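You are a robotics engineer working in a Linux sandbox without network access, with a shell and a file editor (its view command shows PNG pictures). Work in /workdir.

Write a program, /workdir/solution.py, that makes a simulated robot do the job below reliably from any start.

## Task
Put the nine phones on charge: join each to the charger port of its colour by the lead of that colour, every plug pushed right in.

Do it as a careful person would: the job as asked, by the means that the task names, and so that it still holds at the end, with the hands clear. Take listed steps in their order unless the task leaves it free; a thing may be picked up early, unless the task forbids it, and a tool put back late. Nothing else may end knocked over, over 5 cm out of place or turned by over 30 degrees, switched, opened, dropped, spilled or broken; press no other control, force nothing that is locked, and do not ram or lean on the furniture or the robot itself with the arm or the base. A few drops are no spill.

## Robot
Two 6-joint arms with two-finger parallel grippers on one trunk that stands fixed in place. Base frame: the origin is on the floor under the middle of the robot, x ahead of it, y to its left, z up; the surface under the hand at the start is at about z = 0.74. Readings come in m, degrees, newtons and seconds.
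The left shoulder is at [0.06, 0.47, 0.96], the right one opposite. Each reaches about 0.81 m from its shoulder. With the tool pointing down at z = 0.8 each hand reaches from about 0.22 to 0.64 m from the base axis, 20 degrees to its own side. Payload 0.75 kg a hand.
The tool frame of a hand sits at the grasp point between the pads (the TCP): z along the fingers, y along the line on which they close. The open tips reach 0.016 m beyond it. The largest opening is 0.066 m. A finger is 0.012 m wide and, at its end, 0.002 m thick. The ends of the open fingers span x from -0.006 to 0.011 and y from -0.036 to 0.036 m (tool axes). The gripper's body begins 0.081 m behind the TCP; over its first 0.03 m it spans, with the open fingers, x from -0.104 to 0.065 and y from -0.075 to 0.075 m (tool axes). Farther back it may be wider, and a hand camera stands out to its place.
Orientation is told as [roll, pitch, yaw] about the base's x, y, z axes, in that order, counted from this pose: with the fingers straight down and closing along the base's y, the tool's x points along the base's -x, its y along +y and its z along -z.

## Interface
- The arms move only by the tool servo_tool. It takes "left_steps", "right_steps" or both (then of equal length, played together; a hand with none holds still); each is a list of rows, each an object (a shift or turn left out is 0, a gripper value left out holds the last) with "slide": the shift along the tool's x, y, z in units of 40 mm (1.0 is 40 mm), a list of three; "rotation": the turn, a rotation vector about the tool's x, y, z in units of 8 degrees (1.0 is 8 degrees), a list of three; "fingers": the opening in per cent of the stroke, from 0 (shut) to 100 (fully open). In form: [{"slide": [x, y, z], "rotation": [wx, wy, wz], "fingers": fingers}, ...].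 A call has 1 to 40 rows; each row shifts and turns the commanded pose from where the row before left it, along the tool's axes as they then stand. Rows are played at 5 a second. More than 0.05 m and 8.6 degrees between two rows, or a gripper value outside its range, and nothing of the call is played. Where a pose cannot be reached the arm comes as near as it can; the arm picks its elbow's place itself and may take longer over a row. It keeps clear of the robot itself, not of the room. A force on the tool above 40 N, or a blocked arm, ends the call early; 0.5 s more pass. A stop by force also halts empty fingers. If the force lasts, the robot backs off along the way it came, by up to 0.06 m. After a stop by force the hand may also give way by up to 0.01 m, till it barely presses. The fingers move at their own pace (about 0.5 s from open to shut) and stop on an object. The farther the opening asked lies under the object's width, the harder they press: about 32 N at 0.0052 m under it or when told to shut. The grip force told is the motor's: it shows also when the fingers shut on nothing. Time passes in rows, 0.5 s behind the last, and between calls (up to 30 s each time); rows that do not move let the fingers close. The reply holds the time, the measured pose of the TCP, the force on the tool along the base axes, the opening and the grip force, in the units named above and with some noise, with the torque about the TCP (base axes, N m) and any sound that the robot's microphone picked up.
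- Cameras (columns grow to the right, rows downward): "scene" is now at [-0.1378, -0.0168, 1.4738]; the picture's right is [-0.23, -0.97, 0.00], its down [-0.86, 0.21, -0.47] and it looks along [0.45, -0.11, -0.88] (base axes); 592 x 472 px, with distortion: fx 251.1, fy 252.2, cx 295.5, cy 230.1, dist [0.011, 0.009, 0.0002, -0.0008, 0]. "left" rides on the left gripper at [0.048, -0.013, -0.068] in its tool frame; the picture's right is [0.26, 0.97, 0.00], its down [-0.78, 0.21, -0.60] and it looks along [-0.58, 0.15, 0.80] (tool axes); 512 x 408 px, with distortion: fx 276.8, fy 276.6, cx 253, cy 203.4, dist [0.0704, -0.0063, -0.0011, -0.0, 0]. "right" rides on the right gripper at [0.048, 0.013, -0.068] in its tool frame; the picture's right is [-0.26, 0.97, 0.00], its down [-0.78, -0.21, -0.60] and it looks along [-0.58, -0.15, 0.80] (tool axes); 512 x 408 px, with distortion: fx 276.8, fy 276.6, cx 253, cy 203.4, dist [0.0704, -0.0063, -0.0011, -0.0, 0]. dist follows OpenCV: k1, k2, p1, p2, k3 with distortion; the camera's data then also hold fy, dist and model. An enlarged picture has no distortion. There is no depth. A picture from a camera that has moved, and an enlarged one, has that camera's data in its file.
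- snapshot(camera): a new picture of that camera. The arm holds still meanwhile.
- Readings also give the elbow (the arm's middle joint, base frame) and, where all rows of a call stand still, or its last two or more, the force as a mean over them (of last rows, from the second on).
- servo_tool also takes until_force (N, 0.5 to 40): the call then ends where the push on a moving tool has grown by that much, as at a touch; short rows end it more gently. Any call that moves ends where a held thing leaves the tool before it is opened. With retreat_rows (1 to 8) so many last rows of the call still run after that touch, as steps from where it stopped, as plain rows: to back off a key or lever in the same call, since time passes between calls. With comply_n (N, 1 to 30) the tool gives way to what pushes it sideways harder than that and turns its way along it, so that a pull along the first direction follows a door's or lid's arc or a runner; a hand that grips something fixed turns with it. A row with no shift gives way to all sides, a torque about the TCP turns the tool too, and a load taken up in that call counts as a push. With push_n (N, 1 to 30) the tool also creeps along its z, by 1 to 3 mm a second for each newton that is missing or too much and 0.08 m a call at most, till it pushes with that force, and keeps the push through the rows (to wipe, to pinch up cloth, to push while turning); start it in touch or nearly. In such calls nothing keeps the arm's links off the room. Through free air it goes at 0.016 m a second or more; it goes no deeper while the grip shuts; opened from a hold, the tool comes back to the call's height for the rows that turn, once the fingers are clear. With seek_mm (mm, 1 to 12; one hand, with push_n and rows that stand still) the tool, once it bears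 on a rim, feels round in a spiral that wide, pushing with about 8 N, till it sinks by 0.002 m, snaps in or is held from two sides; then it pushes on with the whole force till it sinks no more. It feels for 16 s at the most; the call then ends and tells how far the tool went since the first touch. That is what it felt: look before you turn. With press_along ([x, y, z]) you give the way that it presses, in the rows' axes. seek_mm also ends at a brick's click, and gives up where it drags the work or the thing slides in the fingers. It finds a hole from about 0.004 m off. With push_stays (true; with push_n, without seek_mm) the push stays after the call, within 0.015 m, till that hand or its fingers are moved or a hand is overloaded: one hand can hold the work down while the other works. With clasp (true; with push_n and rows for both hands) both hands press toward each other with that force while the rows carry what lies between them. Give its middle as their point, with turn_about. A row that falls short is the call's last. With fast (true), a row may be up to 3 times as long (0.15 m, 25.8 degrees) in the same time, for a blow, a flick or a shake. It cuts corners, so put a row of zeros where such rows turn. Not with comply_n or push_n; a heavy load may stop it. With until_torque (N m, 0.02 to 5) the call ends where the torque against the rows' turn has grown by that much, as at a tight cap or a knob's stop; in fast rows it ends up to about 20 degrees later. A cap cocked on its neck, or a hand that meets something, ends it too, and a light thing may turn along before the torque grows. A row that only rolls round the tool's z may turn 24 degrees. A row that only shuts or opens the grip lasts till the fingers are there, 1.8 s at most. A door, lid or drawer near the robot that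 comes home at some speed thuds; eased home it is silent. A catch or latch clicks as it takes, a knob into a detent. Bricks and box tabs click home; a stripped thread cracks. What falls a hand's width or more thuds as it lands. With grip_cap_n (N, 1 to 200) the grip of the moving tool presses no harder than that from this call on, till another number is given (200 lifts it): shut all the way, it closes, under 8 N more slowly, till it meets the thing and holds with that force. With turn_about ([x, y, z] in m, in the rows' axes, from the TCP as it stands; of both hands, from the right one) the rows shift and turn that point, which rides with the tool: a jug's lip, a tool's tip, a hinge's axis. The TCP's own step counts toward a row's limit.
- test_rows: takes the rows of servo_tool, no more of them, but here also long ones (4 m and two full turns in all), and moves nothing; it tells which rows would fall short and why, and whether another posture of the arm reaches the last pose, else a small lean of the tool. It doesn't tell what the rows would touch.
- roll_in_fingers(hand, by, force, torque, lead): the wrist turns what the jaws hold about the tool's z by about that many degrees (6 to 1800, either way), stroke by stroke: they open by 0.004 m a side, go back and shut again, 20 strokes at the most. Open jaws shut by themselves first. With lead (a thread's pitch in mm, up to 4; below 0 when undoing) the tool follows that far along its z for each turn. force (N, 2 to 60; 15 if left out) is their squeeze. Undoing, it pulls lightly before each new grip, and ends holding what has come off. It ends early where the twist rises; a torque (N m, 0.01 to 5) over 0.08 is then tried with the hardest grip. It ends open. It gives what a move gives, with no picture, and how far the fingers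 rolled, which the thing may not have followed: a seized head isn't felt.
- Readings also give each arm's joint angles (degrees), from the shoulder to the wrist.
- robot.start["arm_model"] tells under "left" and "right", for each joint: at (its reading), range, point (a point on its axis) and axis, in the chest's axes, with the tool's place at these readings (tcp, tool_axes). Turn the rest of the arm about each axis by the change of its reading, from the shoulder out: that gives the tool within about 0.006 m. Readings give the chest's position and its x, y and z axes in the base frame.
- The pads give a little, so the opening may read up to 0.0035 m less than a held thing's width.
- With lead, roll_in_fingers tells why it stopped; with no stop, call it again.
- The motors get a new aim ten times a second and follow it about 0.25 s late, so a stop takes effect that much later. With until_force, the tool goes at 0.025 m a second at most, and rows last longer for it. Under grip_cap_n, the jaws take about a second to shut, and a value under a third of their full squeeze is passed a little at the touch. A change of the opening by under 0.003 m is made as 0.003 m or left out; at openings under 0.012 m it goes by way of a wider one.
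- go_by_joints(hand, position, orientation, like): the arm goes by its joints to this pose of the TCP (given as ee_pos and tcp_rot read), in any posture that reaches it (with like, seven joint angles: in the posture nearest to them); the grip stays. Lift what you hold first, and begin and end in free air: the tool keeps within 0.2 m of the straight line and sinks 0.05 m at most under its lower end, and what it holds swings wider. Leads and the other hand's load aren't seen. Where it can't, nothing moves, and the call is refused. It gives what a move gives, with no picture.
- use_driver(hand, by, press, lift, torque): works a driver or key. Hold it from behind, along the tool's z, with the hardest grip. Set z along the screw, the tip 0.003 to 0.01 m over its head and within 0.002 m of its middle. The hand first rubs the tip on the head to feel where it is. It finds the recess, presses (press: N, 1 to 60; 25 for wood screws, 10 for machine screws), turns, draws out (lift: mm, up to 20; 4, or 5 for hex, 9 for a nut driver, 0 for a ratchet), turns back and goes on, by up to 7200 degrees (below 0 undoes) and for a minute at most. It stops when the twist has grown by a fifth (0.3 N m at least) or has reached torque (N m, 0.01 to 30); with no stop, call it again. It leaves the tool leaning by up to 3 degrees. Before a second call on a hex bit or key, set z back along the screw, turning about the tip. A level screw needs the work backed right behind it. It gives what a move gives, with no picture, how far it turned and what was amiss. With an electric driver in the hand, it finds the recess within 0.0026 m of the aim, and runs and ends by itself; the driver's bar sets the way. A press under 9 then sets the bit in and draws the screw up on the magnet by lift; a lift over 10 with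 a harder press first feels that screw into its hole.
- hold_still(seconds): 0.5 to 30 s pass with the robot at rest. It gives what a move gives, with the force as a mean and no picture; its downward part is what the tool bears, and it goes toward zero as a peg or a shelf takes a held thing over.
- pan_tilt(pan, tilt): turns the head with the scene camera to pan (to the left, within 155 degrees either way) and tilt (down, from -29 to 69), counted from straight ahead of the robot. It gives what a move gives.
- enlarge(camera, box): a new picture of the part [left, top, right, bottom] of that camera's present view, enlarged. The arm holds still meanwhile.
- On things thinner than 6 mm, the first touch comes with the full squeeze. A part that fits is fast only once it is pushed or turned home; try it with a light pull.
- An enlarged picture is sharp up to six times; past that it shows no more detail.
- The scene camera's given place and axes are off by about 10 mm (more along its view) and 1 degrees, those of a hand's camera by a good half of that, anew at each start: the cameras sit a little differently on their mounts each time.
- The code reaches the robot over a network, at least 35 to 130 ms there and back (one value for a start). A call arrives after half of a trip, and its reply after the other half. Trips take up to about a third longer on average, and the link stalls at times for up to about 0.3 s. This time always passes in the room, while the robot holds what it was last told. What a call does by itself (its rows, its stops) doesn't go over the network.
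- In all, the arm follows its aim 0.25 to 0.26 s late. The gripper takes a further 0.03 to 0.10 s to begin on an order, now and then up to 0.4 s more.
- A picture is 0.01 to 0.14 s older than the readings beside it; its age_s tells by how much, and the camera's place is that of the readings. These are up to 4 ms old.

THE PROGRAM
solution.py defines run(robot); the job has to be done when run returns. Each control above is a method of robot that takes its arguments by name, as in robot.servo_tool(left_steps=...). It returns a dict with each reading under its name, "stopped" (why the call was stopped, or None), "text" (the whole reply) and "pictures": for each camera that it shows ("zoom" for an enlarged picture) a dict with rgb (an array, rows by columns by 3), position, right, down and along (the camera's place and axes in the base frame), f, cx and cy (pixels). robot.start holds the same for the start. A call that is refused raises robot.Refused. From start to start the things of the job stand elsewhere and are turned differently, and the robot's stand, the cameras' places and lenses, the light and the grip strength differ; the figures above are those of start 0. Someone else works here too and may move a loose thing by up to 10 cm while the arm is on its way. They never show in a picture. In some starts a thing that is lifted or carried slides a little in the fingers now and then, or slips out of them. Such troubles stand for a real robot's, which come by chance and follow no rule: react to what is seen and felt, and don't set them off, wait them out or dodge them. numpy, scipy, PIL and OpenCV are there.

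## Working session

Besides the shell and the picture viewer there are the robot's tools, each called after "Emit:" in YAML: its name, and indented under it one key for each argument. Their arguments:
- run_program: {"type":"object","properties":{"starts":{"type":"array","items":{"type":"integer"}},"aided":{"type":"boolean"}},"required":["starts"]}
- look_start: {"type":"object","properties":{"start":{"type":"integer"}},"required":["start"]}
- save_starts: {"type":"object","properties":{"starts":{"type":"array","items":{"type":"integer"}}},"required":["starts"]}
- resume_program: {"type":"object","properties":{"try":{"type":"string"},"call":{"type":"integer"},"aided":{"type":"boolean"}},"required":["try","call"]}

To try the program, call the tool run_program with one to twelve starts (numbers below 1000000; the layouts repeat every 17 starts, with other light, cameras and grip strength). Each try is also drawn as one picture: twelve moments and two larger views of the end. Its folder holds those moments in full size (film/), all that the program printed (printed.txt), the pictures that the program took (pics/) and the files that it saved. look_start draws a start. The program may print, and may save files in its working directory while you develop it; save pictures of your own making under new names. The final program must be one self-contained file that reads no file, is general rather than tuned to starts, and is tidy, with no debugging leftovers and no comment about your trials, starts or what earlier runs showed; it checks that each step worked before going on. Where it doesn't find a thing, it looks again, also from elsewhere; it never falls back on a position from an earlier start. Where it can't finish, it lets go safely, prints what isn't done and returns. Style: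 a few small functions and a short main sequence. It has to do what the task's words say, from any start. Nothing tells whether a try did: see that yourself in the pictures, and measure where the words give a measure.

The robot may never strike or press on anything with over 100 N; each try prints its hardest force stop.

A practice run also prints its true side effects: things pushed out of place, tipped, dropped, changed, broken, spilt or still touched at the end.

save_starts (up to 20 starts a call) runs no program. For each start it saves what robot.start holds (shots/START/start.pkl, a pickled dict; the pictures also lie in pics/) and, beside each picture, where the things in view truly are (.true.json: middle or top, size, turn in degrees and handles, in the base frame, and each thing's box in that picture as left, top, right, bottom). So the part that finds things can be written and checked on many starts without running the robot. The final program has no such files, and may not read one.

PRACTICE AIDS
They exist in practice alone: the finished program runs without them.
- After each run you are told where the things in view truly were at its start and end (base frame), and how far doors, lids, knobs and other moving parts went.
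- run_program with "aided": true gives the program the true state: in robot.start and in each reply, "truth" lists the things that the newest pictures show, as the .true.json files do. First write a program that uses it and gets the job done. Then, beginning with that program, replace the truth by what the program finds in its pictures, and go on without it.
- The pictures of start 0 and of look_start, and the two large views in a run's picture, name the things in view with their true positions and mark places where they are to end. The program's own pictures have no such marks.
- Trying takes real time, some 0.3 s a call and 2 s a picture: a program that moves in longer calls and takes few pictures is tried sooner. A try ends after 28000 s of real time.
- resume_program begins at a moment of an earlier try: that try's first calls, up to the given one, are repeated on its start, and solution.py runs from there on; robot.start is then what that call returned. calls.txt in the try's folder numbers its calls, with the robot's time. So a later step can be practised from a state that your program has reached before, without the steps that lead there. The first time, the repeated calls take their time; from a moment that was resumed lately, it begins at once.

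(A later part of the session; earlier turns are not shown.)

```bash
cd /workdir; cat src/f_work.py src/g_scene.py
```

```text
# ---------------------------------------------------------------- handling plugs

CARRY, TRANSIT = TABLE + 0.3, TABLE + 0.18   # heights of the tool with a hanging lead, and without
LEANS = (-20, -10, 0, 10, 20, 25, 30, 35, 40, 45, 50)
FORCES = (5, 10, 14, 18, 22, 26, 30)


def grip_pose(kind, lean):
    """The tool in the frame of a plug that lies flat: fingertips on the table, just behind the nose."""
    tool = hand_pose((0, 0, 0), lean)
    tips = apply(tool, FINGER[1:3])
    return shifted(tool, (-4.5 * MM - tips[:, 0].max(), 0, -kind.height / 2 - tips[:, 2].min()))


def common(a, b):
    """The choices that two tables of costs share, with their costs added."""
    return {choice: a[choice] + b[choice] for choice in a if choice in b}


def cheapest(costs):
    if not costs:
        raise Trouble("no grip fits")
    return min(costs, key=costs.get)


class Hand(SeeingArm):
    """Takes up plugs, lays them down and pushes them in. Places are given in the station's frame."""

    def __init__(self, robot, side):
        super().__init__(robot, side)
        self.held = self.kind = None
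        self.rest = hand_pose((0.36, 0.46 * self.sign, 1.06), 15)

    def table_grips(self, kind, place):
        """How awkward each possible grip is on a plug that lies here."""
        costs = {}
        for lean in LEANS:
            tool = place @ grip_pose(kind, lean)
            room = min(clearance(apply(tool, GRIPPER), STATION), clearance(apply(self.station @ tool, GRIPPER), FOOT))
            if room > 2 * MM:
                costs[self, lean] = abs(lean - 28) / 20 + max(0, 1 - room / 0.012) + self.strain(self.station @ tool)
        return {grip: cost for grip, cost in costs.items() if cost < np.inf}

    def port_grips(self, colour, kind):
        port = self.station @ port_place(colour, kind)
        costs = {(self, lean): abs(lean - 30) / 10 + self.strain(*[port @ frame(x * X) @ grip_pose(kind, lean) for x in (0.004, -0.035)])
                 for lean in LEANS if lean >= 10}
        return {grip: cost for grip, cost in costs.items() if cost < np.inf}

    def travel(self, goal, opening=STROKE):
        """With empty fingers: over everything on the table to the goal."""
        here, over = self.pose, []
        if norm((goal - here)[:2, 3]) > 0.09:
            over = [self.at_height(pose, TRANSIT) for pose in (here, goal) if pose[2, 3] < TRANSIT - 0.02]
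        self.move(*over, goal, step=0.048, opening=opening)

    def park(self):
        if norm((self.rest - self.pose)[:3, 3]) > 0.04:
            self.travel(self.rest, None)

    def spot(self, colour, kind, guess):
        """The pose of a plug that lies near the guess."""
        middle = apply(guess, kind.middle)
        for reach in (0.06, 0.13):
            picture = self.look(box_around(middle, [reach, reach, 0]))
            view = TopView([picture], middle[:2] - reach - 0.01, middle[:2] + reach + 0.01, middle[2])
            blobs = find_plugs(view, colour, ~view.shadow(station_bodies(self.station)))
            for blob in sorted(blobs, key=lambda blob: blob[LARGE][0] + blob[SMALL][0] - 3 * blob[kind][0]):
                score, pose = blob[kind]
                if score > 0.45:
                    picture = self.look(apply(pose, kind.box * 1.2))
                    fitted, share = fit_plug(picture, colour, kind, pose, pose, spread_of(10, (5, 5, 10)))
                    say('   spot', round(score, 2), round(share, 2), difference(pose, fitted) * U, (fitted - guess)[:3, 3] * 1e3) #DBG
                    if share > 0.55:
                        return fitted
        raise Trouble("%s is not where it was" % plug_name(colour, kind))

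    def pick(self, colour, kind, place, wanted):
        """Take up a plug that lies near this place, with one of the wanted grips."""
        plug = self.station @ place
        _, lean = cheapest(common(self.table_grips(kind, place), wanted) or self.table_grips(kind, place) or {(self, 20): 0})
        for _ in range(2):
            guess = level(plug)
            self.travel(self.eased(shifted(guess @ frame(-0.03 * X) @ grip_pose(kind, lean), 0.07 * Z)))
            plug = self.spot(colour, kind, guess)
            _, lean = cheapest(common(self.table_grips(kind, inv(self.station) @ plug), wanted))
            if norm((plug - guess)[:3, 3]) < 0.04:
                break
        grip = grip_pose(kind, lean)
        say('  pick', self.side, lean, (inv(self.station) @ plug)[:3, 3] * 1e3, np.degrees(turn_of(inv(self.station) @ plug))) #DBG
        self.move(self.eased(shifted(plug @ grip, 0.04 * Z)), shifted(plug @ grip, 0.012 * Z), step=0.02, opening=kind.width + 0.012)
        closer, share = fit_plug(self.look(apply(plug, kind.box * 1.1)), colour, kind, plug, plug, spread_of(3, 2))
        say('   near', round(share, 2), difference(plug, closer) * U) #DBG
        if share < 0.4:
            raise Trouble("%s has moved" % plug_name(colour, kind))
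        self.nudge(shifted(closer @ grip, 5 * MM * Z))
        for _ in range(3):
            if norm((closer @ grip - self.pose)[:3, 3]) > 1.5 * MM:
                self.nudge(closer @ grip, free=False)
        say('   at grip', difference(closer @ grip, self.pose) * U) #DBG
        self.fingers(0)
        self.kind, self.held = kind, inv(grip) @ frame(difference(inv(grip), inv(self.pose) @ closer)[:3] * [1, 0, 1])
        self.check_grip(colour)

    def holds(self):
        return self.kind is not None and abs(self.width + 1.2 * MM - self.kind.width) < 1.5 * MM

    def check_grip(self, colour):
        if not self.holds():
            say('   width', self.width) #DBG
            raise Trouble("%s is not in the fingers" % plug_name(colour, self.kind))

    def carry(self, place):
        """Lift the whole lead, take it round the front of the station and let it fold behind its plug, short of this place."""
        goal = self.station @ place @ inv(self.held)
        top = shifted(goal, apply(level(self.station @ place), (0.04, 0, 0.19)) - (self.station @ place)[:3, 3])
        path = [self.pose, top]
        if abs((top - self.pose)[1, 3]) > 0.15:
            lane = self.station[0, 3]
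            path[1:1] = [shifted(end, (lane - end[0, 3]) * X) for end in path if end[0, 3] > lane + 0.05]
        self.move(self.at_height(self.pose, TABLE + 0.12), *[self.at_height(pose, CARRY) for pose in path], self.eased(top))
        self.move(self.eased(between(top, goal, 0.45)), self.eased(between(top, goal, 0.9)), step=0.02)

    def set_down(self, place):
        goal = self.station @ place @ inv(self.held)
        self.move(shifted(goal, 8 * MM * Z), step=0.02)
        self.nudge(shifted(goal, MM * Z), free=False)
        self.let_go()

    def let_go(self):
        self.fingers(min(self.width + 0.011, STROKE))
        self.held = self.kind = None
        self.move(self.eased(shifted(self.pose, (-0.005, 0, 0.04))), step=0.02)

    def withdraw(self):
        """Lay down what is still held, and clear the table."""
        if self.holds():
            x, y, _ = (inv(self.station) @ self.pose @ self.held)[:3, 3]
            place = lying(self.kind, min(x, -0.04), y - SPAN * (self.kind is SMALL)) if abs(y) < 0.27 else lying(self.kind, x, y)
            try:
                self.move(self.at_height(self.station @ place @ inv(self.held), self.pose[2, 3]), step=0.02)
                self.set_down(place)
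            except Trouble:
                self.let_go()
        elif self.kind is not None:
            self.let_go()
        self.park()

    def nose_at(self, port):
        """Where the tip of the held plug is, in the port's frame."""
        return apply(inv(port) @ self.pose @ self.held, self.kind.nose * X)

    def pose_for(self, port, tip):
        return port @ frame(np.array(tip) - self.kind.nose * X) @ inv(self.held)

    def measure_grip(self, colour):
        """Measure how the plug sits in the fingers; returns how far it had slid."""
        expected, best = self.pose @ self.held, (None, 0)
        picture = self.look(apply(expected, self.kind.box))
        for x, z, pitch in ((0, 0, 0), (0, -3, 0), (0, 3, 0), (0, 0, 15), (0, 0, -15), (-4, 0, 0), (4, 0, 0), (0, -3, -25), (0, -3, 25)):
            begin = expected @ frame(self.kind.middle + (x * MM, 0, z * MM), rad(pitch) * Y) @ frame(-self.kind.middle)
            fit = fit_plug(picture, colour, self.kind, begin, begin, spread_of((4, 0.5, 4), (1, 10, 1)), held=True)
            best = max(best, fit, key=lambda fit: fit[1])
            if best[1] > 0.8:
                break
        say('   held', round(best[1], 2), difference(expected, best[0] if best[1] else expected) * U, self.width) #DBG
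        toe, heel = apply(inv(best[0] if best[1] else expected) @ self.pose, FINGER[1:3])
        if best[1] < 0.45 or toe[0] > -MM or heel[2] > MM:
            raise Trouble("%s sits badly in the fingers" % plug_name(colour, self.kind))
        self.held = inv(self.pose) @ best[0]
        return norm(difference(expected, best[0]) * [1, 1, 1, 0.02, 0.02, 0.02])

    def see_port(self, colour, port, reach, spread):
        """The port's pose as the camera sees it past the held plug, or None."""
        kind, plug, begin = self.kind, self.pose @ self.held, port.copy()
        picture = self.look(apply(port, box_around(0, [0, 0.01 + reach, 0.006 + reach])))
        middle = find_port(picture, colour, kind, port, reach) if reach else None
        if middle is not None:
            begin[:3, 3] = middle
        covers = picture.fingers + [apply(plug, kind.body), apply(plug, kind.metal)]
        seen, share = fit_port(picture, kind, begin, port, spread, covers)
        say('   port', middle is not None, round(share, 2), difference(port, seen) * U, 'nose', self.nose_at(seen) * 1e3) #DBG
        return seen if share > 0.55 else None

    def line_up(self, colour):
        """Bring the held plug before its port, and measure both."""
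        port = self.station @ port_place(colour, self.kind)
        for aside, below in ((5, 3), (7, 8), (2, 11)):
            view = np.array([-22, -self.sign * aside, -below]) * MM
            self.move(self.pose_for(port, view), step=0.02)
            self.check_grip(colour)
            if self.measure_grip(colour) > 3 * MM:
                self.move(self.pose_for(port, view), step=0.02)
            seen = self.see_port(colour, port, 0.01, spread_of(5, (1.5, 0.4, 0.4)))
            if seen is not None:
                return seen
        raise Trouble("the port for %s is not in view" % plug_name(colour, self.kind))

    def close_in(self, colour, port, offset):
        """Feed the plug's tip into the port's mouth, looking again on the way."""
        for gap in (15, 10, 6, 3, 0, -2):
            self.nudge(self.pose_for(port, np.array([-gap, *offset]) * MM), free=gap > 0)
            if gap in (10, 3):
                seen = self.see_port(colour, port, 0.002 * (gap == 10), spread_of(2 if gap == 10 else 0.5, 0.3))
                port = port if seen is None else seen
            say('     gap', gap, self.nose_at(port) * 1e3) #DBG
        return port

    def press(self, port):
        """Push harder step by step; tells whether the plug snapped home."""
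        self.heard = ""
        for force in FORCES:
            depth = self.nose_at(port)[0]
            if "snap" in self.heard or (force > 14 and depth < self.kind.entered):
                break
            self.push(self.pose_for(port, min(depth + 2 * MM, 11 * MM) * X), port[:3, 0], force)
            say('   press', force, self.nose_at(port) * 1e3, self.reply[self.side + '_contact_force'], self.heard) #DBG
        self.relax()
        say('   relaxed', self.nose_at(port) * 1e3, self.heard) #DBG
        return "snap" in self.heard

    def sees_seated(self, colour, kind, port):
        plug, share = fit_plug(self.look(apply(port, kind.box * 1.2)), colour, kind, port, port, spread_of(3, 4))
        say('   seated', round(share, 2), difference(port, plug) * U) #DBG
        return share > 0.4 and difference(port, plug)[0] > -3 * MM

    def insert(self, colour):
        """Push the held plug right into its port, and let go."""
        kind = self.kind
        for offset in ((0, 0), (0, 0), (0, 1), (0, -1)):
            port = self.close_in(colour, self.line_up(colour), offset)
            self.station[:3, 3] += (port - self.station @ port_place(colour, kind))[:3, 3] * 0.7
            if self.press(port):
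                home = self.pose @ self.held
                self.let_go()
                if not self.sees_seated(colour, kind, home):
                    say('NOT SEEN SEATED') #DBG
                return
            say('MISSED') #DBG
            self.nudge(shifted(self.pose, -0.008 * port[:3, 0]), free=False)
            self.move(shifted(self.pose, -0.01 * port[:3, 0]), step=0.01)
        raise Trouble("%s does not go in" % plug_name(colour, kind))


# ---------------------------------------------------------------- the view from the head

class Scene:
    """The table as the head's camera shows it, in the station's frame."""

    def __init__(self, robot):
        robot.pan_tilt(pan=0, tilt=50)
        shot = robot.snapshot(camera="scene")["pictures"]["scene"]
        self.camera, self.pose = Camera(robot, "scene", shot), camera_pose(shot)
        self.station = frame((0.48, 0, TABLE + PORT_HEIGHT))
        self.camera.balance(self.tile(0), grid(np.arange(0.3, 0.42, 0.005), np.arange(-0.2, 0.2, 0.005), TABLE))
        share, self.station = find_station(self.tiles(), (0.3, -0.5), (0.7, 0.5))
        if share < 0.4:
            raise Trouble("the charger is not in view")

    def tile(self, y):
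        return self.camera.enlarge(self.pose, apply(self.station, box_around([0.02, y, -PORT_HEIGHT], [0.3, 0.21, 0])))

    def tiles(self):
        return [self.tile(y) for y in (0.41, 0, -0.41)]

    def survey(self, seated):
        pictures = self.tiles()
        for picture in pictures:
            picture.place(inv(self.station) @ picture.pose)
        self.view = TopView(pictures, (-0.28, -0.62), (0.32, 0.62), 0.004 - PORT_HEIGHT)
        self.open = ~self.view.shadow(station_bodies(np.eye(4)) + [apply(port_place(*plug), plug[1].body) for plug in seated])
        self.leads = np.full(self.open.shape, -1)
        for colour in range(9):
            mask = (self.view.labels == colour) & self.open & (self.view.points[..., 0] > -0.22)
            self.leads[cv2.morphologyEx(mask.astype(np.uint8), cv2.MORPH_OPEN, np.ones((2, 2), np.uint8)) > 0] = colour
        note('survey', rgb=cv2.imencode('.jpg', np.clip(self.view.rgb[::-1, ::-1, ::-1] * 110, 0, 255).astype('u1'))[1]) #DBG

    def plugs(self, colour, kinds):
        """Where the loose plugs of that colour lie, as {kind: pose}."""
        blobs = find_plugs(self.view, colour, self.open) + [None]
        options = [{kind: blob[kind] for kind, blob in ((LARGE, a), (SMALL, b)) if blob and kind in kinds and blob[kind][0] > 0.55}
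                   for a in blobs for b in blobs if a is None or a is not b]
        best = max(options, key=lambda option: sum(score for score, _ in option.values()))
        return {kind: frame((0, 0, kind.height / 2 - 0.004)) @ pose for kind, (_, pose) in best.items()}

    def patch(self, low, high):
        """The colours of the leads' pixels in a rectangle."""
        (top, left), (bottom, right) = self.view.index([[*low, 0], [*high, 0]]).clip(0).astype(int)
        patch = self.leads[top:bottom, left:right]
        return patch[patch >= 0]

    def lying_in(self, low, high):
        """The colours of the leads that reach into a rectangle."""
        return [colour for colour, count in enumerate(np.bincount(self.patch(low, high), minlength=9)) if count > 60]

    def crowding(self, colour, x, y):
        """How much the other leads are in the way of this one, if its large plug is laid here."""
        within, beside = ((self.patch((x - 0.15 - gap, y - 0.06 - gap), (x + 0.012 + gap, y + 0.018 + gap)) != colour).sum()
                          for gap in (0, 0.02))
        return min(within / 40, 6) + min(beside / 200, 2)

    def hemmed(self, colour, kind, plug):
        """How much other leads lie where the fingers would come down beside this plug."""
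        sides = grid(np.arange(-0.018, 0, MM), np.outer((1, -1), kind.width / 2 + np.arange(7) * MM).ravel(), 0)
        index = self.view.index(apply(plug, sides)).round().astype(int).clip(0, np.array(self.leads.shape) - 1)
        found = self.leads[index[..., 0], index[..., 1]]
        return min(((found >= 0) & (found != colour)).sum() / 8, 5)
```

```bash
cd /workdir; cat src/h_job.py src/dbg.py build.sh dev/mock.py dev/ed.py dev/show.py dev/off.py dev/pr.py dev/rep.py dev/sv.py
```

```text
# ---------------------------------------------------------------- the job

FRONT = 0.25   # half the width of the strip before the charger, which the joined leads need
# Where a lead's large plug may be laid down: before the charger, or on either side of the station.
SPOTS = [(x * MM, y * MM) for x in range(-90, 241, 30) for y in range(-495, 541, 15) if x < -40 or not -285 < y < 330]


def in_front(x, y):
    return -FRONT - 0.03 < y < FRONT + 0.06


class Job:
    def __init__(self, robot):
        self.left, self.right = self.hands = [Hand(robot, side) for side in ("left", "right")]
        self.seated, self.known, self.snags = set(), {}, {}
        for hand in self.hands:
            hand.park()
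            hand.anchor(hand.goal)
        self.scene = Scene(robot)

    def calibrate(self, hand):
        self.clear_hands()
        hand.find_fingers(self.scene.station)
        hand.calibrate(self.scene.station)

    def clear_hands(self, working=None):
        for hand in self.hands:
            if hand is not working:
                hand.park()

    def survey(self):
        self.clear_hands()
        self.scene.survey(self.seated)

    def loose(self, colour):
        return [kind for kind in (LARGE, SMALL) if (colour, kind) not in self.seated]

    def locate(self, colour):
        """Where the loose plugs of a lead lie."""
        self.survey()
        plugs = self.scene.plugs(colour, self.loose(colour))
        say('locate', NAMES[colour], {k.name: (p[:2, 3] * 1e3, round(np.degrees(heading_of(p)))) for k, p in plugs.items()}) #DBG
        if not plugs:
            raise Trouble("the %s lead is not in view" % NAMES[colour])
        return plugs

    def table_grips(self, kind, place):
        return {**self.left.table_grips(kind, place), **self.right.table_grips(kind, place)}

    def port_grips(self, colour, kind):
        return {**self.left.port_grips(colour, kind), **self.right.port_grips(colour, kind)}

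    def spot_grips(self, x, y):
        key = round(x / MM), round(y / MM)
            self.known[key] = {grip: cost for grip, cost in self.table_grips(LARGE, lying(LARGE, x, y)).items()
                               if grip[0].strain(grip[0].station @ lying(LARGE, x, y) @ grip_pose(LARGE, grip[1])) < 1}

    def handles(self, colour, plugs):
        """For each plug of a lead, what each grip on it costs."""
        return {kind: {grip: cost + self.scene.hemmed(colour, kind, plug) + 3 * self.snags.get((colour, kind), 0)
                       for grip, cost in self.table_grips(kind, plug).items()} for kind, plug in plugs.items()}

    def pick(self, colour, kind, place, grips, wanted):
        hand, _ = cheapest(common(grips, wanted))
        self.clear_hands(hand)
        self.snags[colour, kind] = self.snags.get((colour, kind), 0) + 1
        hand.pick(colour, kind, place, wanted)
        self.snags[colour, kind] = 0
        return hand

    def way_on(self, colour, x, y, wanted, parking):
        """What it costs to go on from a lead whose large plug lies here."""
        grips = self.spot_grips(x, y)
        takers = {hand for hand, _ in wanted} | ({self.right} if parking else set())
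        if not any(hand in takers for hand, _ in grips):
            return 30
        return min(common(grips, wanted).values(), default=4 if parking else 12) + 12 * (parking and in_front(x, y))

    def plan_relay(self, colour, plugs, parking):
        """The plug by which to take a lead, and where to lay its large plug."""
        handles, wanted = self.handles(colour, plugs), self.port_grips(colour, LARGE)
        taken = min([port_place(*plug)[1, 3] - 0.06 for plug in self.seated], default=1)
        best = np.inf, None
        for least, x, y in sorted((self.scene.crowding(colour, x, y) + abs(x + 0.06) * 2 + abs(y) * 2, x, y) for x, y in SPOTS):
            if least > best[0]:
                break
            if not (in_front(x, y) and y > taken):
                for kind, grips in handles.items():
                    ways = common(grips, self.spot_grips(x, y - SPAN * (kind is SMALL)))
                    if ways:
                        cost = least + min(ways.values()) + (kind is SMALL) + self.way_on(colour, x, y, wanted, parking)
                        best = min(best, (cost, kind, x, y - SPAN * (kind is SMALL)), key=lambda option: option[0])
        if best[1] is None:
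            raise Trouble("no hand can take the %s lead" % NAMES[colour])
        say('relay', NAMES[colour], parking, round(best[0], 1), best[1].name, best[2:]) #DBG
        return best[1:]

    def relay(self, colour, plugs, parking):
        """Lay a lead somewhere better."""
        kind, x, y = self.plan_relay(colour, plugs, parking)
        hand = self.pick(colour, kind, plugs[kind], self.handles(colour, plugs)[kind], self.spot_grips(x, y))
        hand.carry(lying(kind, x, y))
        hand.check_grip(colour)
        hand.set_down(lying(kind, x, y))

    def is_parked(self, colour, plugs):
        """Whether a lead lies out of the way, and needs no handing over from left to right any more."""
        takers = {hand for hand, _ in self.port_grips(colour, LARGE)} | {self.right}
        return (colour not in self.scene.lying_in((-0.26, -FRONT + 0.03), (0, FRONT - 0.03))
                and any(hand in takers for grips in self.handles(colour, plugs).values() for hand, _ in grips))

    def park_lead(self, colour):
        for _ in range(4):
            plugs = self.locate(colour)
            if self.is_parked(colour, plugs):
                return
            self.relay(colour, plugs, True)

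    def clear(self, low, high, but=None):
        """Park the loose leads that reach into this strip before the charger."""
        self.survey()
        for colour in self.scene.lying_in((-0.2, low), (0, high)):
            if colour != but and (colour, LARGE) not in self.seated:
                self.park_lead(colour)

    def sort_leads(self):
        """While the middle is free, pass to the right hand the leads whose ports only it can reach."""
        middle = -self.right.station[1, 3]
        self.clear(middle - 0.09, middle + 0.05)
        for colour in range(9):
            if not self.left.port_grips(colour, LARGE):
                plugs = self.scene.plugs(colour, self.loose(colour))
                if not any(self.right.table_grips(kind, plug) for kind, plug in plugs.items()):
                    self.park_lead(colour)

    def plug_large(self, colour):
        port, wanted = port_place(colour, LARGE), self.port_grips(colour, LARGE)
        self.clear(port[1, 3] - 0.085, port[1, 3] + 0.02, colour)
        for _ in range(4):
            plugs = self.locate(colour)
            grips = self.handles(colour, plugs).get(LARGE, {})
            if min(common(grips, wanted).values(), default=np.inf) < 6:
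                hand = self.pick(colour, LARGE, plugs[LARGE], grips, wanted)
                hand.carry(port @ frame(-0.035 * X))
                hand.insert(colour)
                self.seated.add((colour, LARGE))
                return
            self.relay(colour, plugs, False)
        raise Trouble("the %s lead cannot be brought to its port" % NAMES[colour])

    def plug_small(self, colour, look):
        port, wanted = port_place(colour, SMALL), self.port_grips(colour, SMALL)
        home = lying(SMALL, -0.025, port[1, 3] - SPAN)
        place = self.locate(colour)[SMALL] if look else home
        grips = self.table_grips(SMALL, place)
        if not common(grips, wanted):
            hand = self.pick(colour, SMALL, place, grips, self.table_grips(SMALL, home))
            hand.move(hand.eased(shifted(hand.pose, 0.05 * Z)), shifted(hand.station @ home @ inv(hand.held), 0.05 * Z), step=0.02)
            hand.set_down(home)
            place, grips = home, self.table_grips(SMALL, home)
        hand = self.pick(colour, SMALL, place, grips, wanted)
        before = hand.pose_for(hand.station @ port, (-0.035, 0, 0.005))
        hand.move(hand.at_height(shifted(hand.pose, -0.005 * X), before[2, 3]), before, step=0.025)
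        hand.insert(colour)
        self.seated.add((colour, SMALL))

    def join(self, colour):
        fresh = (colour, LARGE) not in self.seated
        say('=== JOIN', NAMES[colour], self.left.reply['time'], self.right.reply['time']) #DBG
        if fresh:
            self.plug_large(colour)
        if (colour, SMALL) not in self.seated:
            self.plug_small(colour, look=not fresh)

    def attempt(self, step, *arguments, tries=5):
        """Do a step; after trouble, clear the hands away and begin it again."""
        for _ in range(tries):
            try:
                return step(*arguments)
            except Trouble as trouble:
                say('TROUBLE', trouble) #DBG
                for hand in self.hands:
                    try:
                        hand.withdraw()
                    except Trouble as trouble:
                        say('TROUBLE2', trouble) #DBG


def run(robot):
    job = Job(robot)
    for hand in job.hands:
        job.attempt(job.calibrate, hand)
    job.attempt(job.sort_leads)
    for colour in range(9):
        job.attempt(job.join, colour)
    job.survey()
    for colour in range(9):
        for kind in job.loose(colour):
            print("Not done: %s is not in its port." % plug_name(colour, kind))

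import pickle, time as _time, traceback
np.set_printoptions(precision=2, suppress=True, linewidth=200)
LOG = []
U = np.array([1e3, 1e3, 1e3, 57.3, 57.3, 57.3])
_txt = open('log.txt', 'w')
CALLS = [0]
def say(*a):
    print(CALLS[0], *a, file=_txt, flush=True)
def note(tag, **kw):
    LOG.append(dict(tag=tag, call=CALLS[0], **kw))
def _brief(t):
    return ' | '.join(l for l in t.split('\n') if not l.startswith(('left_', 'right_', 'chest', 'head', 'time', 'left joint', 'right joint')))
class Spy:
    def __init__(s, robot):
        s._r = robot; s.start = robot.start; s.Refused = robot.Refused
    def __getattr__(s, name):
        def call(**kw):
            r = getattr(s._r, name)(**kw); CALLS[0] += 1
            if 'pictures' in r and name in ('enlarge', 'snapshot'):
                for k, p in r['pictures'].items():
                    p['call'] = CALLS[0]
                    note('pic', cam=kw['camera'], pic={**p, 'rgb': cv2.imencode('.jpg', p['rgb'][:, :, ::-1], [1, 95, cv2.IMWRITE_JPEG_SAMPLING_FACTOR, cv2.IMWRITE_JPEG_SAMPLING_FACTOR_444])[1]})
            else:
                note('reply', name=name, r={k: v for k, v in r.items() if k not in ('pictures', 'text', 'truth')})
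                if _brief(r['text']).strip(): say('  TEXT', r.get('time'), _brief(r['text']))
            return r
        return call
def _wrap(main):
    def run(robot):
        t0 = _time.time(); c0 = _time.process_time()
        try: main(Spy(robot))
        except Exception:
            say(traceback.format_exc()); print(traceback.format_exc()[-600:])
        finally:
            say('real', round(_time.time() - t0), 'cpu', round(_time.process_time() - c0))
            pickle.dump(dict(log=LOG, start={k: v for k, v in robot.start.items() if k != 'pictures'}), open('log.pkl', 'wb'))
    return run
#!/bin/bash
# ./build.sh final | dev | path/to/experiment.py
cd /workdir
parts=$(ls src/[a-z]_*.py)
if [ "$1" = final ]; then cat $parts | grep -v '#DBG' > solution.py
elif [ "$1" = dev ]; then (cat $parts src/dbg.py; echo 'run = _wrap(run)') > solution.py
else (cat $parts src/dbg.py $1; echo 'run = _wrap(run)') > solution.py; fi
(cat $parts; echo 'def say(*a): pass'; echo 'U = np.array([1e3, 1e3, 1e3, 57.3, 57.3, 57.3])'; echo 'def note(*a, **k): pass') > dev/lib.py
python -m py_compile solution.py
"""kinematic mock of the whole job on the saved surveys"""
import sys, pickle, json, time
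import lib; from lib import *
from tools import load
from ortho import rundir
np.set_printoptions(precision=2,suppress=True,linewidth=200)
VERB='-v' in sys.argv
def test(s, seed=0):
    rng=np.random.default_rng(s+100*seed); out=[]
    lib.say=lambda *a: (out.append(' '.join(map(str,a))), VERB and print(*a))
    start=pickle.load(open(f'/workdir/shots/{s}/start.pkl','rb'))
    class R: Refused=KeyError
    R.start=start
    shots=[load(f'{rundir(s)}/pics/00{k}_zoom') for k in (4,5,6)]
    c=Camera(None,'scene',shots[1]); c.balance(Picture(shots[1],camera_pose(shots[1]),c.grey),grid(np.arange(.3,.42,.004),np.arange(-.2,.2,.004),TABLE))
    S=Scene.__new__(Scene); S.tiles=lambda: [Picture(p,camera_pose(p),c.grey) for p in shots]
    S.station=find_station(S.tiles(),(.3,-.5),(.7,.5))[1]; S.survey(set())
    P={k:S.plugs(k,[LARGE,SMALL]) for k in range(9)}
    truth={t['name']:t for t in json.load(open(f'/workdir/shots/{s}/pics/000_scene.true.json'))['things']}
    d=np.median([np.array(truth[NAMES[k]+' large plug']['centre'])-apply(S.station@P[k][LARGE],LARGE.middle) for k in range(9) if NAMES[k]+' large plug' in truth and LARGE in P[k]],0)
    station=frame(S.station[:3,3]+d*[1,1,0])
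    S.survey=lambda seated: None; S.plugs=lambda k,kinds: {a:b for a,b in P[k].items() if a in kinds}
    st=dict(t=0,room=1,relays=0,ins=[])
    def play(self,path,opening=None):
        st['t']+=.2*len(self.rows(path))+.65
        for q in path:
            T=self.chain.forward(q-self.lead(0))[0]
            r=min(clearance(apply(inv(self.station)@T,GRIPPER[np.abs(GRIPPER[:,1])>.02]),STATION),clearance(apply(T,GRIPPER),FOOT)) if self.station is not None else 1
            if r<st['room']: st['room']=r; st['where']=out[-1:] 
        self.aim=path[-1]; self.q=self.goal
        if opening is not None: self.width=opening if opening else st['kind'].width-.0012
    Hand.play=play; Hand.learn=lambda *a:None; Hand.anchor=lambda *a:None
    Hand.fingers=lambda self,o:(play(self,[self.aim]*5,o))
    Hand.look=lambda *a:None
    def spot(self,colour,kind,guess): st['kind']=kind; st['colour']=colour; return self.station@P[colour][kind]
    Hand.spot=spot; lib.fit_plug=lambda pic,c,k,pose,*a,**kw:(pose,1)
    Hand.see_port=lambda self,c,port,*a: port
    def paint(k,x,y):
        S.leads[S.leads==k]=-1; m=np.zeros(S.leads.shape,np.uint8)
        pts=S.view.index([[x+.005,y,0],[x-.135,y,0],[x-.135,y-.045,0],[x+.005,y-.045,0]])[:,::-1].astype(np.int32)
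        cv2.polylines(m,[pts],False,1,4); S.leads[m>0]=k
    def set_down(self,place,old=SETDOWN):
        kind,k=self.kind,st['colour']; old(self,place); st['relays']+=1
        x,y=place[:2,3]
        if (k,LARGE) in J.seated: P[k][SMALL]=place; return
        y+=SPAN*(kind is SMALL); P[k]={LARGE:lying(LARGE,x,y),SMALL:lying(SMALL,x,y-SPAN)}; paint(k,x,y)
    Hand.set_down=set_down
    def press(self,port):
        for f in FORCES[:5]: self.push(self.pose_for(port,.008*X),X,f)
        k=st['colour']; y=port_place(k,LARGE)[1,3]
        lean=np.degrees(np.arctan2(self.pose[0,2],-self.pose[2,2])); st['ins'].append('%s%d'%(self.side[0],round(lean)))
        if self.kind is LARGE: P[k][SMALL]=lying(SMALL,-.02,y-SPAN)@frame(turn=-.2*Z)
        S.leads[S.leads==k]=-1
        return True
    Hand.press=press
    J=Job.__new__(Job); J.left,J.right=J.hands=[Hand(R,x) for x in ('left','right')]
    J.seated,J.known,J.snags,J.scene=set(),{},{},S
    for h in J.hands: h.station=station.copy(); h.chain.offsets=rad(rng.normal(size=6)*[.4,.4,.4,3,1.5,2.5]); h.park()
    t0=time.time()
    J.attempt(J.sort_leads)
    for k in range(9): J.attempt(J.join,k)
    print(s,station[:2,3],'seated',len(J.seated),'relays',st['relays'],'t %d cpu %d room %.0f'%(st['t'],time.time()-t0,st['room']*1e3),' '.join(st['ins']))
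    print('    ',' | '.join(o[6:] for o in out if o.startswith('relay')), [o for o in out if 'TROUB' in o][:3], st['where'] if st['room']<.003 else '')
SETDOWN=Hand.set_down
for s in [int(a) for a in sys.argv[1:] if a[0]!='-'] or range(17): test(s)
def sub(path, old, new, count=1):
    path='/workdir/src/'+path
    s=open(path).read(); assert old in s, (path, old); open(path,'w').write(s.replace(old,new,count))
def cut(path, a, b, new):
    path='/workdir/src/'+path
    s=open(path).read(); i=s.index(a); j=s.index(b,i) if b else len(s); open(path,'w').write(s[:i]+new+s[j:])
"""show.py run calls... : montage of logged pictures with the last fits drawn"""
import sys, pickle, cv2, numpy as np, glob
from tools import montage
run=glob.glob('/workdir/runs/'+sys.argv[1]+'*')[0]
log=pickle.load(open(run+'/log.pkl','rb'))['log']
pics={e['call']:e for e in log if e['tag']=='pic'}
opts=dict(a.split('=') for a in sys.argv[2:] if '=' in a)
calls=[]
for a in sys.argv[2:]:
    if '=' in a: continue
    if '-' in a: lo,hi=map(int,a.split('-')); calls+=[c for c in pics if lo<=c<=hi]
    else: calls.append(max(c for c in pics if c<=int(a)))
ims=[]
for c in calls:
    e=pics[c]; im=cv2.imdecode(e['pic']['rgb'],1); im=np.clip(im*float(opts.get('gain',1.2)),0,255).astype('u1')
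    if opts.get('fits','1')=='1':
      for f in log:
        if f['tag']=='fit' and f['pic']==c:
            for u,v in zip(f['px'],f['found']):
                cv2.circle(im,tuple((u*16).astype(int)),20,(0,255,0) if np.linalg.norm(u-v)<1.5 else (255,0,255),-1,cv2.LINE_AA,4)
    if e['cam']!='scene': im=im[::-1,::-1].copy()
    cv2.putText(im,str(c),(3,22),0,.8,(0,255,255),2); ims.append(im)
montage(ims,'/workdir/tmp/a.png',int(opts.get('cols',4)),float(opts.get('scale',.75)))
import sys, pickle, glob, cv2, numpy as np
import lib; from lib import *
np.set_printoptions(precision=2, suppress=True, linewidth=200)
U = np.array([1e3, 1e3, 1e3, 57.3, 57.3, 57.3])
def load(run):
    d=pickle.load(open(glob.glob('/workdir/runs/'+run+'*')[0]+'/log.pkl','rb'))
    return d['log'], d['start']
def shot(log, call):
    e=[e for e in log if e['tag']=='pic' and e['call']==call][0]
    s=dict(e['pic']); s['rgb']=cv2.imdecode(s['rgb'],1)[:,:,::-1]; return s
def pic(log, call):
    s=shot(log,call); n=[e for e in log if e['tag']=='cam' and e['call']==call]
    p=Picture(s, n[0]['pose'], n[0]['grey']) if n else Picture(s,camera_pose(s),np.median(s['rgb'].reshape(-1,3),0))
    if n: 
        p.tool=n[0].get('tool'); p.fingers=n[0].get('fingers')
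    return p
def save(rgb,name='/workdir/tmp/a.png',scale=1):
    cv2.imwrite(name, cv2.resize(np.clip(rgb*110,0,255).astype('u1')[...,::-1],None,fx=scale,fy=scale,interpolation=cv2.INTER_NEAREST))
FITS=[]
def _note(tag,**k):
    if tag=='fit': FITS.append(k)
lib.note=_note
def draw(p,fits,scale=2,gain=150,covers=()):
    im=cv2.resize(np.clip(np.maximum(p.rgb[...,::-1],0)**.7*gain,0,255).astype('u1'),None,fx=scale,fy=scale,interpolation=cv2.INTER_CUBIC)
    T=lambda u: tuple((((u+.5)*scale-.5)*16).astype(int))
    for c in covers: cv2.polylines(im,[cv2.convexHull((p.project(c)*scale).astype('i4'))],True,(255,255,0),1)
    for f in fits:
        for u,v in zip(f['px'],f['found']):
            cv2.circle(im,T(u),18,(0,255,0),-1,cv2.LINE_AA,4); cv2.line(im,T(u),T(u+(v-u)*8),(255,0,255),1,cv2.LINE_AA,4)
    return im[::-1,::-1].copy()
"""one line per press"""
import sys,glob,re,numpy as np
def vec(l,k=0): return np.array(re.findall(r'\[([^\]]*)\]',l)[k].replace(',',' ').split(),float)
for d in sorted(glob.glob('/workdir/runs/'+sys.argv[1]+'*')):
    print(d); cur=''; rows=[]; seq=[]
    for l in open(d+'/log.txt'):
        w=l.split()
        if len(w)<2: continue
        if 'JOIN' in l: cur=w[3]
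        if w[1]=='pick': who=w[2][0]+w[3]
        if w[1]=='held': held=w[2]; kind='S' if float(w[-1])<.013 else 'L'; ports=''
        if w[1]=='port': ports+=w[2][0]
        if w[1]=='gap' and w[2]=='0': g0=vec(l); seq=[]
        if w[1]=='gap' and w[2]=='-2': seq=[vec(l)[0]]
        if w[1]=='press': seq.append(vec(l)[0]); last=vec(l)
        if w[1]=='relaxed':
            print(' ',w[0],cur,kind,who,held,ports,'g0 %.1f %.1f'%tuple(g0[1:]),'|',' '.join('%.1f'%s for s in seq),'| %.1f %.1f'%tuple(last[1:]),'SNAP' if 'snap' in l else '')
"""rep.py RUNPREFIX : one-line summary per start + troubles"""
import sys, glob, re
for d in sorted(glob.glob('/workdir/runs/'+sys.argv[1]+'*')):
    try: L=open(d+'/log.txt').read().split('\n')
    except Exception: print(d,'no log'); continue
    n=lambda k: sum(k in l for l in L)
    print(d.split('/')[-1], 'snaps',sum('relaxed' in l and 'snap' in l for l in L),'missed',n('MISSED'),'relays',n(' relay '),'troubles',n('TROUBLE'),L[-2], open(d+'/printed.txt').read().strip().replace('\n',' ')[:300])
    cur=''
    for l in L:
        if 'JOIN' in l: cur=l.split()[3]
        if re.search('TROUBLE|MISSED|STOPPED|SHORT|REFUSED|NOT SEEN|Traceback|Error|thud',l): print('    ',cur,l[:150])
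"""sv.py run idx... : centre scene tiles of surveys (nearest before given calls), cropped to the station front"""
import sys, pickle, cv2, numpy as np, glob
from tools import montage
ims=[]; opts=dict(a.split('=') for a in sys.argv[1:] if '=' in a)
for a in sys.argv[1:]:
    if '=' in a: continue
    if '_' in a:
        run=glob.glob('/workdir/runs/'+a+'*')[0]; log=pickle.load(open(run+'/log.pkl','rb'))['log']; S=[e for e in log if e['tag']=='survey']; continue
    e=min(S,key=lambda e:abs(e['call']-int(a))); im=cv2.imdecode(e['rgb'],1)
    if opts.get('full')!='1': im=im[130:540,330:910]
    im=np.clip(im*1.2,0,255).astype('u1'); cv2.putText(im,run[-7:]+' %d'%e['call'],(3,22),0,.7,(0,255,255),2); ims.append(im)
montage(ims,'/workdir/tmp/a.png',int(opts.get('cols',3)),float(opts.get('scale',1)))
```

```bash
cd /workdir; ls runs/021_start47 runs/021_start47/film; cd dev; python sv.py 021_start47 100 600 1000 1400 1800 3000 cols=2 full=1 scale=0.65
```

```text
runs/021_start47:
calls.txt
film
film.png
log.pkl
log.txt
pics
printed.txt
solution.py

runs/021_start47/film:
00_0s.png
01_32s.png
02_81s.png
03_117s.png
04_177s.png
05_254s.png
06_394s.png
07_541s.png
08_702s.png
09_821s.png
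10_963s.png
11_1103s.png
```

View /workdir/start0/pics/000_scene.png

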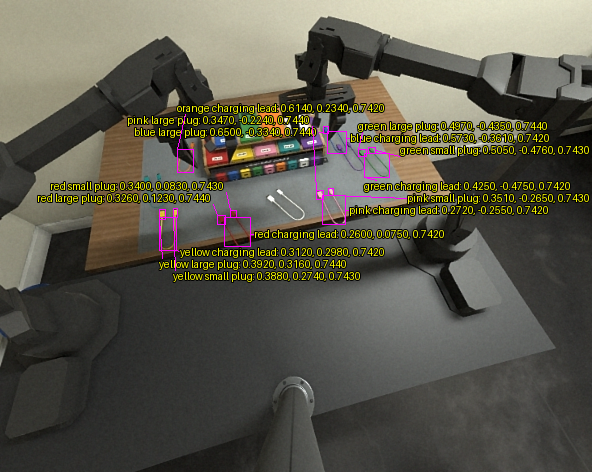

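View /workdir/tmp/a.png

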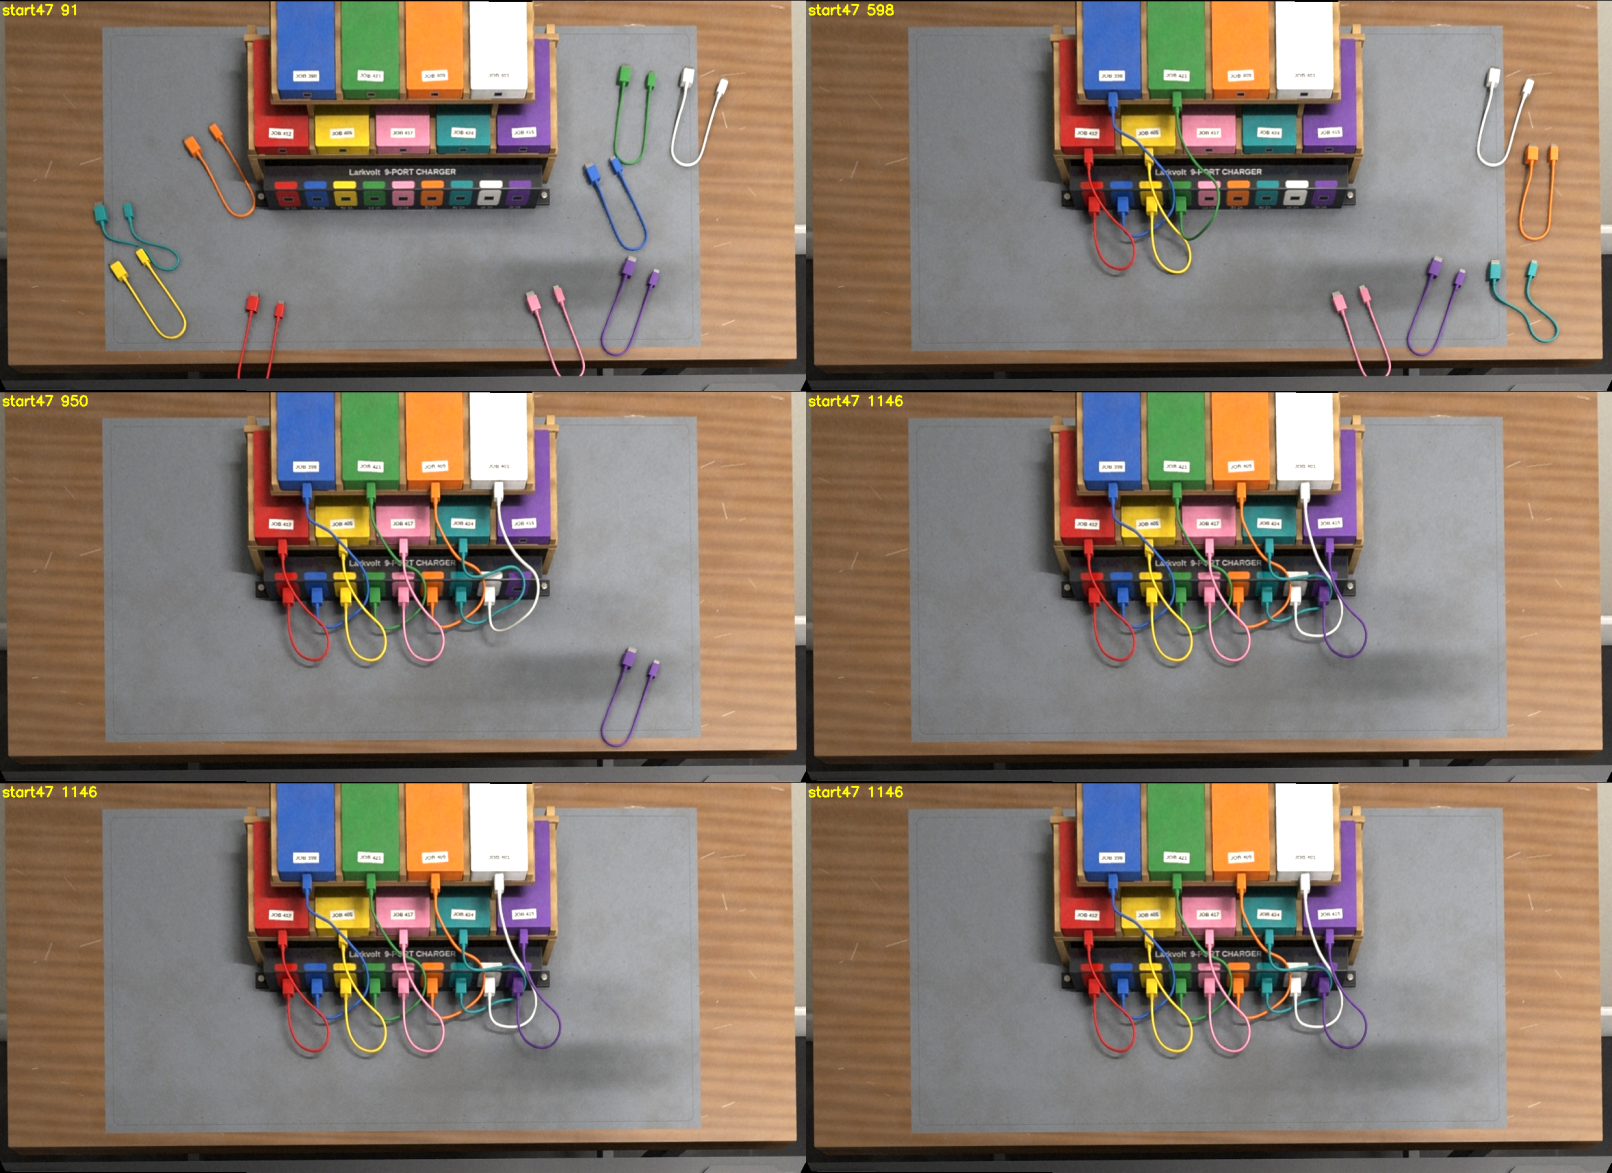

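```bash
cd /workdir/dev; python pr.py 021_start47; grep -E "relaxed.*snap|seated" ../runs/021_start47/log.txt | cut -c1-110
```

```text
/workdir/runs/021_start47
  209 red L l30 0.96 TTF g0 -0.0 -1.3 | 1.2 2.9 3.9 5.4 8.7 10.5 | -0.5 -0.7 SNAP
  240 red S l30 0.52 TTF g0 -0.1 -0.3 | 1.0 2.8 3.6 5.0 9.1 | -0.1 1.9 SNAP
  299 blue L l30 0.98 TTF g0 -0.4 0.2 | 0.9 2.7 3.9 5.4 6.2 10.5 | 0.0 -0.1 SNAP
  335 blue S l25 0.92 TFF g0 -0.7 -0.3 | 0.5 2.1 2.9 4.1 | -0.9 -0.5 
  354 blue S l25 0.9 TFF g0 -0.6 -0.1 | 0.6 2.3 3.4 4.6 5.3 8.9 | -0.5 1.4 SNAP
  394 yellow L l30 0.99 TTF g0 -1.0 -0.1 | 0.8 0.8 3.1 4.8 5.4 9.6 | -0.3 0.2 SNAP
  423 yellow S l30 0.58 TTF g0 -0.1 -0.4 | 0.9 2.3 2.6 2.6 | -1.3 -0.5 
  440 yellow S l30 0.72 TTF g0 0.2 -0.6 | 0.5 1.9 2.2 2.8 | -1.1 -0.4 
  457 yellow S l30 0.65 TTF g0 0.1 1.0 | 1.5 3.0 3.1 3.3 | -0.6 1.3 
  474 yellow S l30 0.68 TTF g0 -0.3 -0.7 | 0.7 1.9 3.0 3.5 | -1.5 -0.0 
  514 yellow S l30 0.64 FFF g0 -0.3 -0.4 | 1.0 2.8 4.4 5.6 6.5 10.0 | -0.9 1.4 SNAP
  555 green L r30 0.93 FFF g0 0.4 -0.8 | 1.8 3.4 4.7 5.8 7.0 7.6 11.8 | 1.7 -0.1 SNAP
  588 green S l30 0.89 TFF g0 0.4 0.2 | 1.2 3.0 3.9 5.1 6.0 9.6 | -0.2 0.2 SNAP
  628 pink L r35 0.97 TTF g0 0.4 0.5 | 1.0 1.6 2.2 5.0 6.2 10.5 | -0.1 0.6 SNAP
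  659 pink S r30 0.56 TTF g0 -0.0 -0.7 | 0.8 3.5 3.9 4.8 5.8 10.0 | -0.7 1.2 SNAP
  698 orange L r25 0.93 TTF g0 0.4 -0.1 | 1.6 3.5 5.1 6.6 7.6 11.7 | -0.6 -0.5 SNAP
  731 orange S r30 0.71 TTF g0 0.8 0.4 | 1.6 3.1 3.5 3.7 | 1.1 -0.1 
  748 orange S r30 0.91 TTF g0 0.7 0.4 | 2.0 2.8 2.9 2.9 | 1.2 0.2 
  765 orange S r30 0.81 TTF g0 1.2 1.4 | 2.4 3.5 3.7 3.8 | 1.3 1.0 
  784 orange S r30 0.74 TTF g0 0.1 -0.2 | 1.7 3.8 4.8 6.4 7.4 11.1 | -0.8 0.6 SNAP
  822 teal L r10 0.83 TFF g0 0.1 -0.4 | 1.7 2.9 4.6 5.8 7.0 11.3 | -0.8 -0.3 SNAP
  853 teal S r30 0.53 TFF g0 0.5 0.2 | 1.4 4.1 5.0 6.2 10.5 | -0.4 2.0 SNAP
  893 white L r30 0.81 TTF g0 0.3 -0.2 | 1.6 2.6 4.3 6.0 6.9 11.2 | -0.2 -0.3 SNAP
  921 white S r30 0.81 TTF g0 0.2 0.2 | 0.7 2.2 2.7 3.5 | 0.5 0.0 
  940 white S r30 0.81 TTF g0 0.5 -0.0 | 1.2 2.9 3.6 5.2 6.3 9.8 | -0.3 1.1 SNAP
  978 purple L r30 0.92 FFF g0 2.4 0.1 | -0.3 1.6 1.7 1.7 | 6.0 1.2 
  999 purple L r30 0.95 FTF g0 0.9 1.6 | 1.9 2.9 4.7 6.3 7.2 8.9 9.3 9.9 | -0.3 -0.4 
  1020 purple L r30 0.94 TFF g0 0.7 1.5 | 1.8 3.2 5.1 6.6 8.9 9.4 9.8 9.9 | 0.1 -0.2 
  1041 purple L r30 0.94 TFF g0 0.6 0.0 | 1.7 2.9 4.7 6.3 7.0 8.9 9.3 9.3 | -0.1 -0.2 
  1085 purple L r30 0.93 FFF g0 0.3 -0.2 | 1.1 3.4 5.0 6.1 7.1 9.8 11.7 | 0.1 -0.1 SNAP
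  1139 purple S r30 0.64 TTF g0 1.0 0.0 | 1.1 2.9 3.7 5.4 9.7 | 0.0 2.0 SNAP
209    relaxed [10.29 -0.12 -0.8 ] snap
212    seated 0.94 [-0.26 -0.32 -0.04  0.04  0.34  0.68]
240    relaxed [8.72 0.27 1.7 ] snap
243    seated 0.98 [-0.77 -0.98 -1.94  0.04  0.25  0.36]
299    relaxed [10.39  0.41 -0.32] snap
302    seated 0.98 [ 0.26 -0.6  -0.71 -0.35 -0.87  0.34]
354    relaxed [ 8.39 -0.29  1.15] snap
357    seated 0.98 [-0.31 -0.03 -1.62 -0.06  0.18  0.57]
394    relaxed [ 9.51  0.13 -0.07] snap
397    seated 0.99 [-0.83 -0.2   0.06  0.08  0.73  0.45]
514    relaxed [ 9.68 -0.7   1.65] snap
517    seated 0.98 [-1.71 -0.76 -1.44  0.2   0.7   0.65]
555    relaxed [11.36  2.11 -0.17] snap
558    seated 0.87 [-0.8  -0.06 -0.76 -0.29  0.15 -0.6 ]
588    relaxed [9.09 0.41 0.66] snap
591    seated 0.99 [-0.19 -0.89 -1.37 -0.34 -0.44  0.08]
628    relaxed [10.32  0.15  0.55] snap
631    seated 0.99 [-1.29  0.26 -0.3  -0.26  1.25 -0.52]
659    relaxed [ 9.2  -0.7   0.49] snap
662    seated 0.99 [-2.13  0.74 -0.4   0.3   1.39 -0.2 ]
698    relaxed [11.56 -0.46 -0.54] snap
701    seated 0.99 [-1.18  0.55 -0.45  0.04  0.76 -0.5 ]
784    relaxed [10.14 -1.3  -0.54] snap
787    seated 0.96 [-2.56  1.09  0.71 -0.61  1.2   0.17]
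822    relaxed [10.99 -0.69 -0.34] snap
825    seated 0.91 [-0.31  0.52 -1.59 -1.06 -0.06 -0.5 ]
853    relaxed [10.14 -0.44  1.62] snap
856    seated 0.8 [-1.94  1.02 -2.07  0.29  0.49 -0.26]
893    relaxed [11.01 -0.14 -0.27] snap
896    seated 0.84 [-1.27  0.32 -0.12 -0.37  0.63 -0.49]
940    relaxed [9.29 0.   0.71] snap
943    seated 0.89 [-1.49  0.59 -0.58  0.1   1.24 -0.64]
1085    relaxed [11.52  0.19 -0.24] snap
1088    seated 0.85 [-0.9  -0.03 -0.65 -1.03  0.19 -1.01]
1139    relaxed [9.34 0.07 1.76] snap
1142    seated 0.88 [-1.62  0.05 -2.15  0.45  0.9  -0.06]
```

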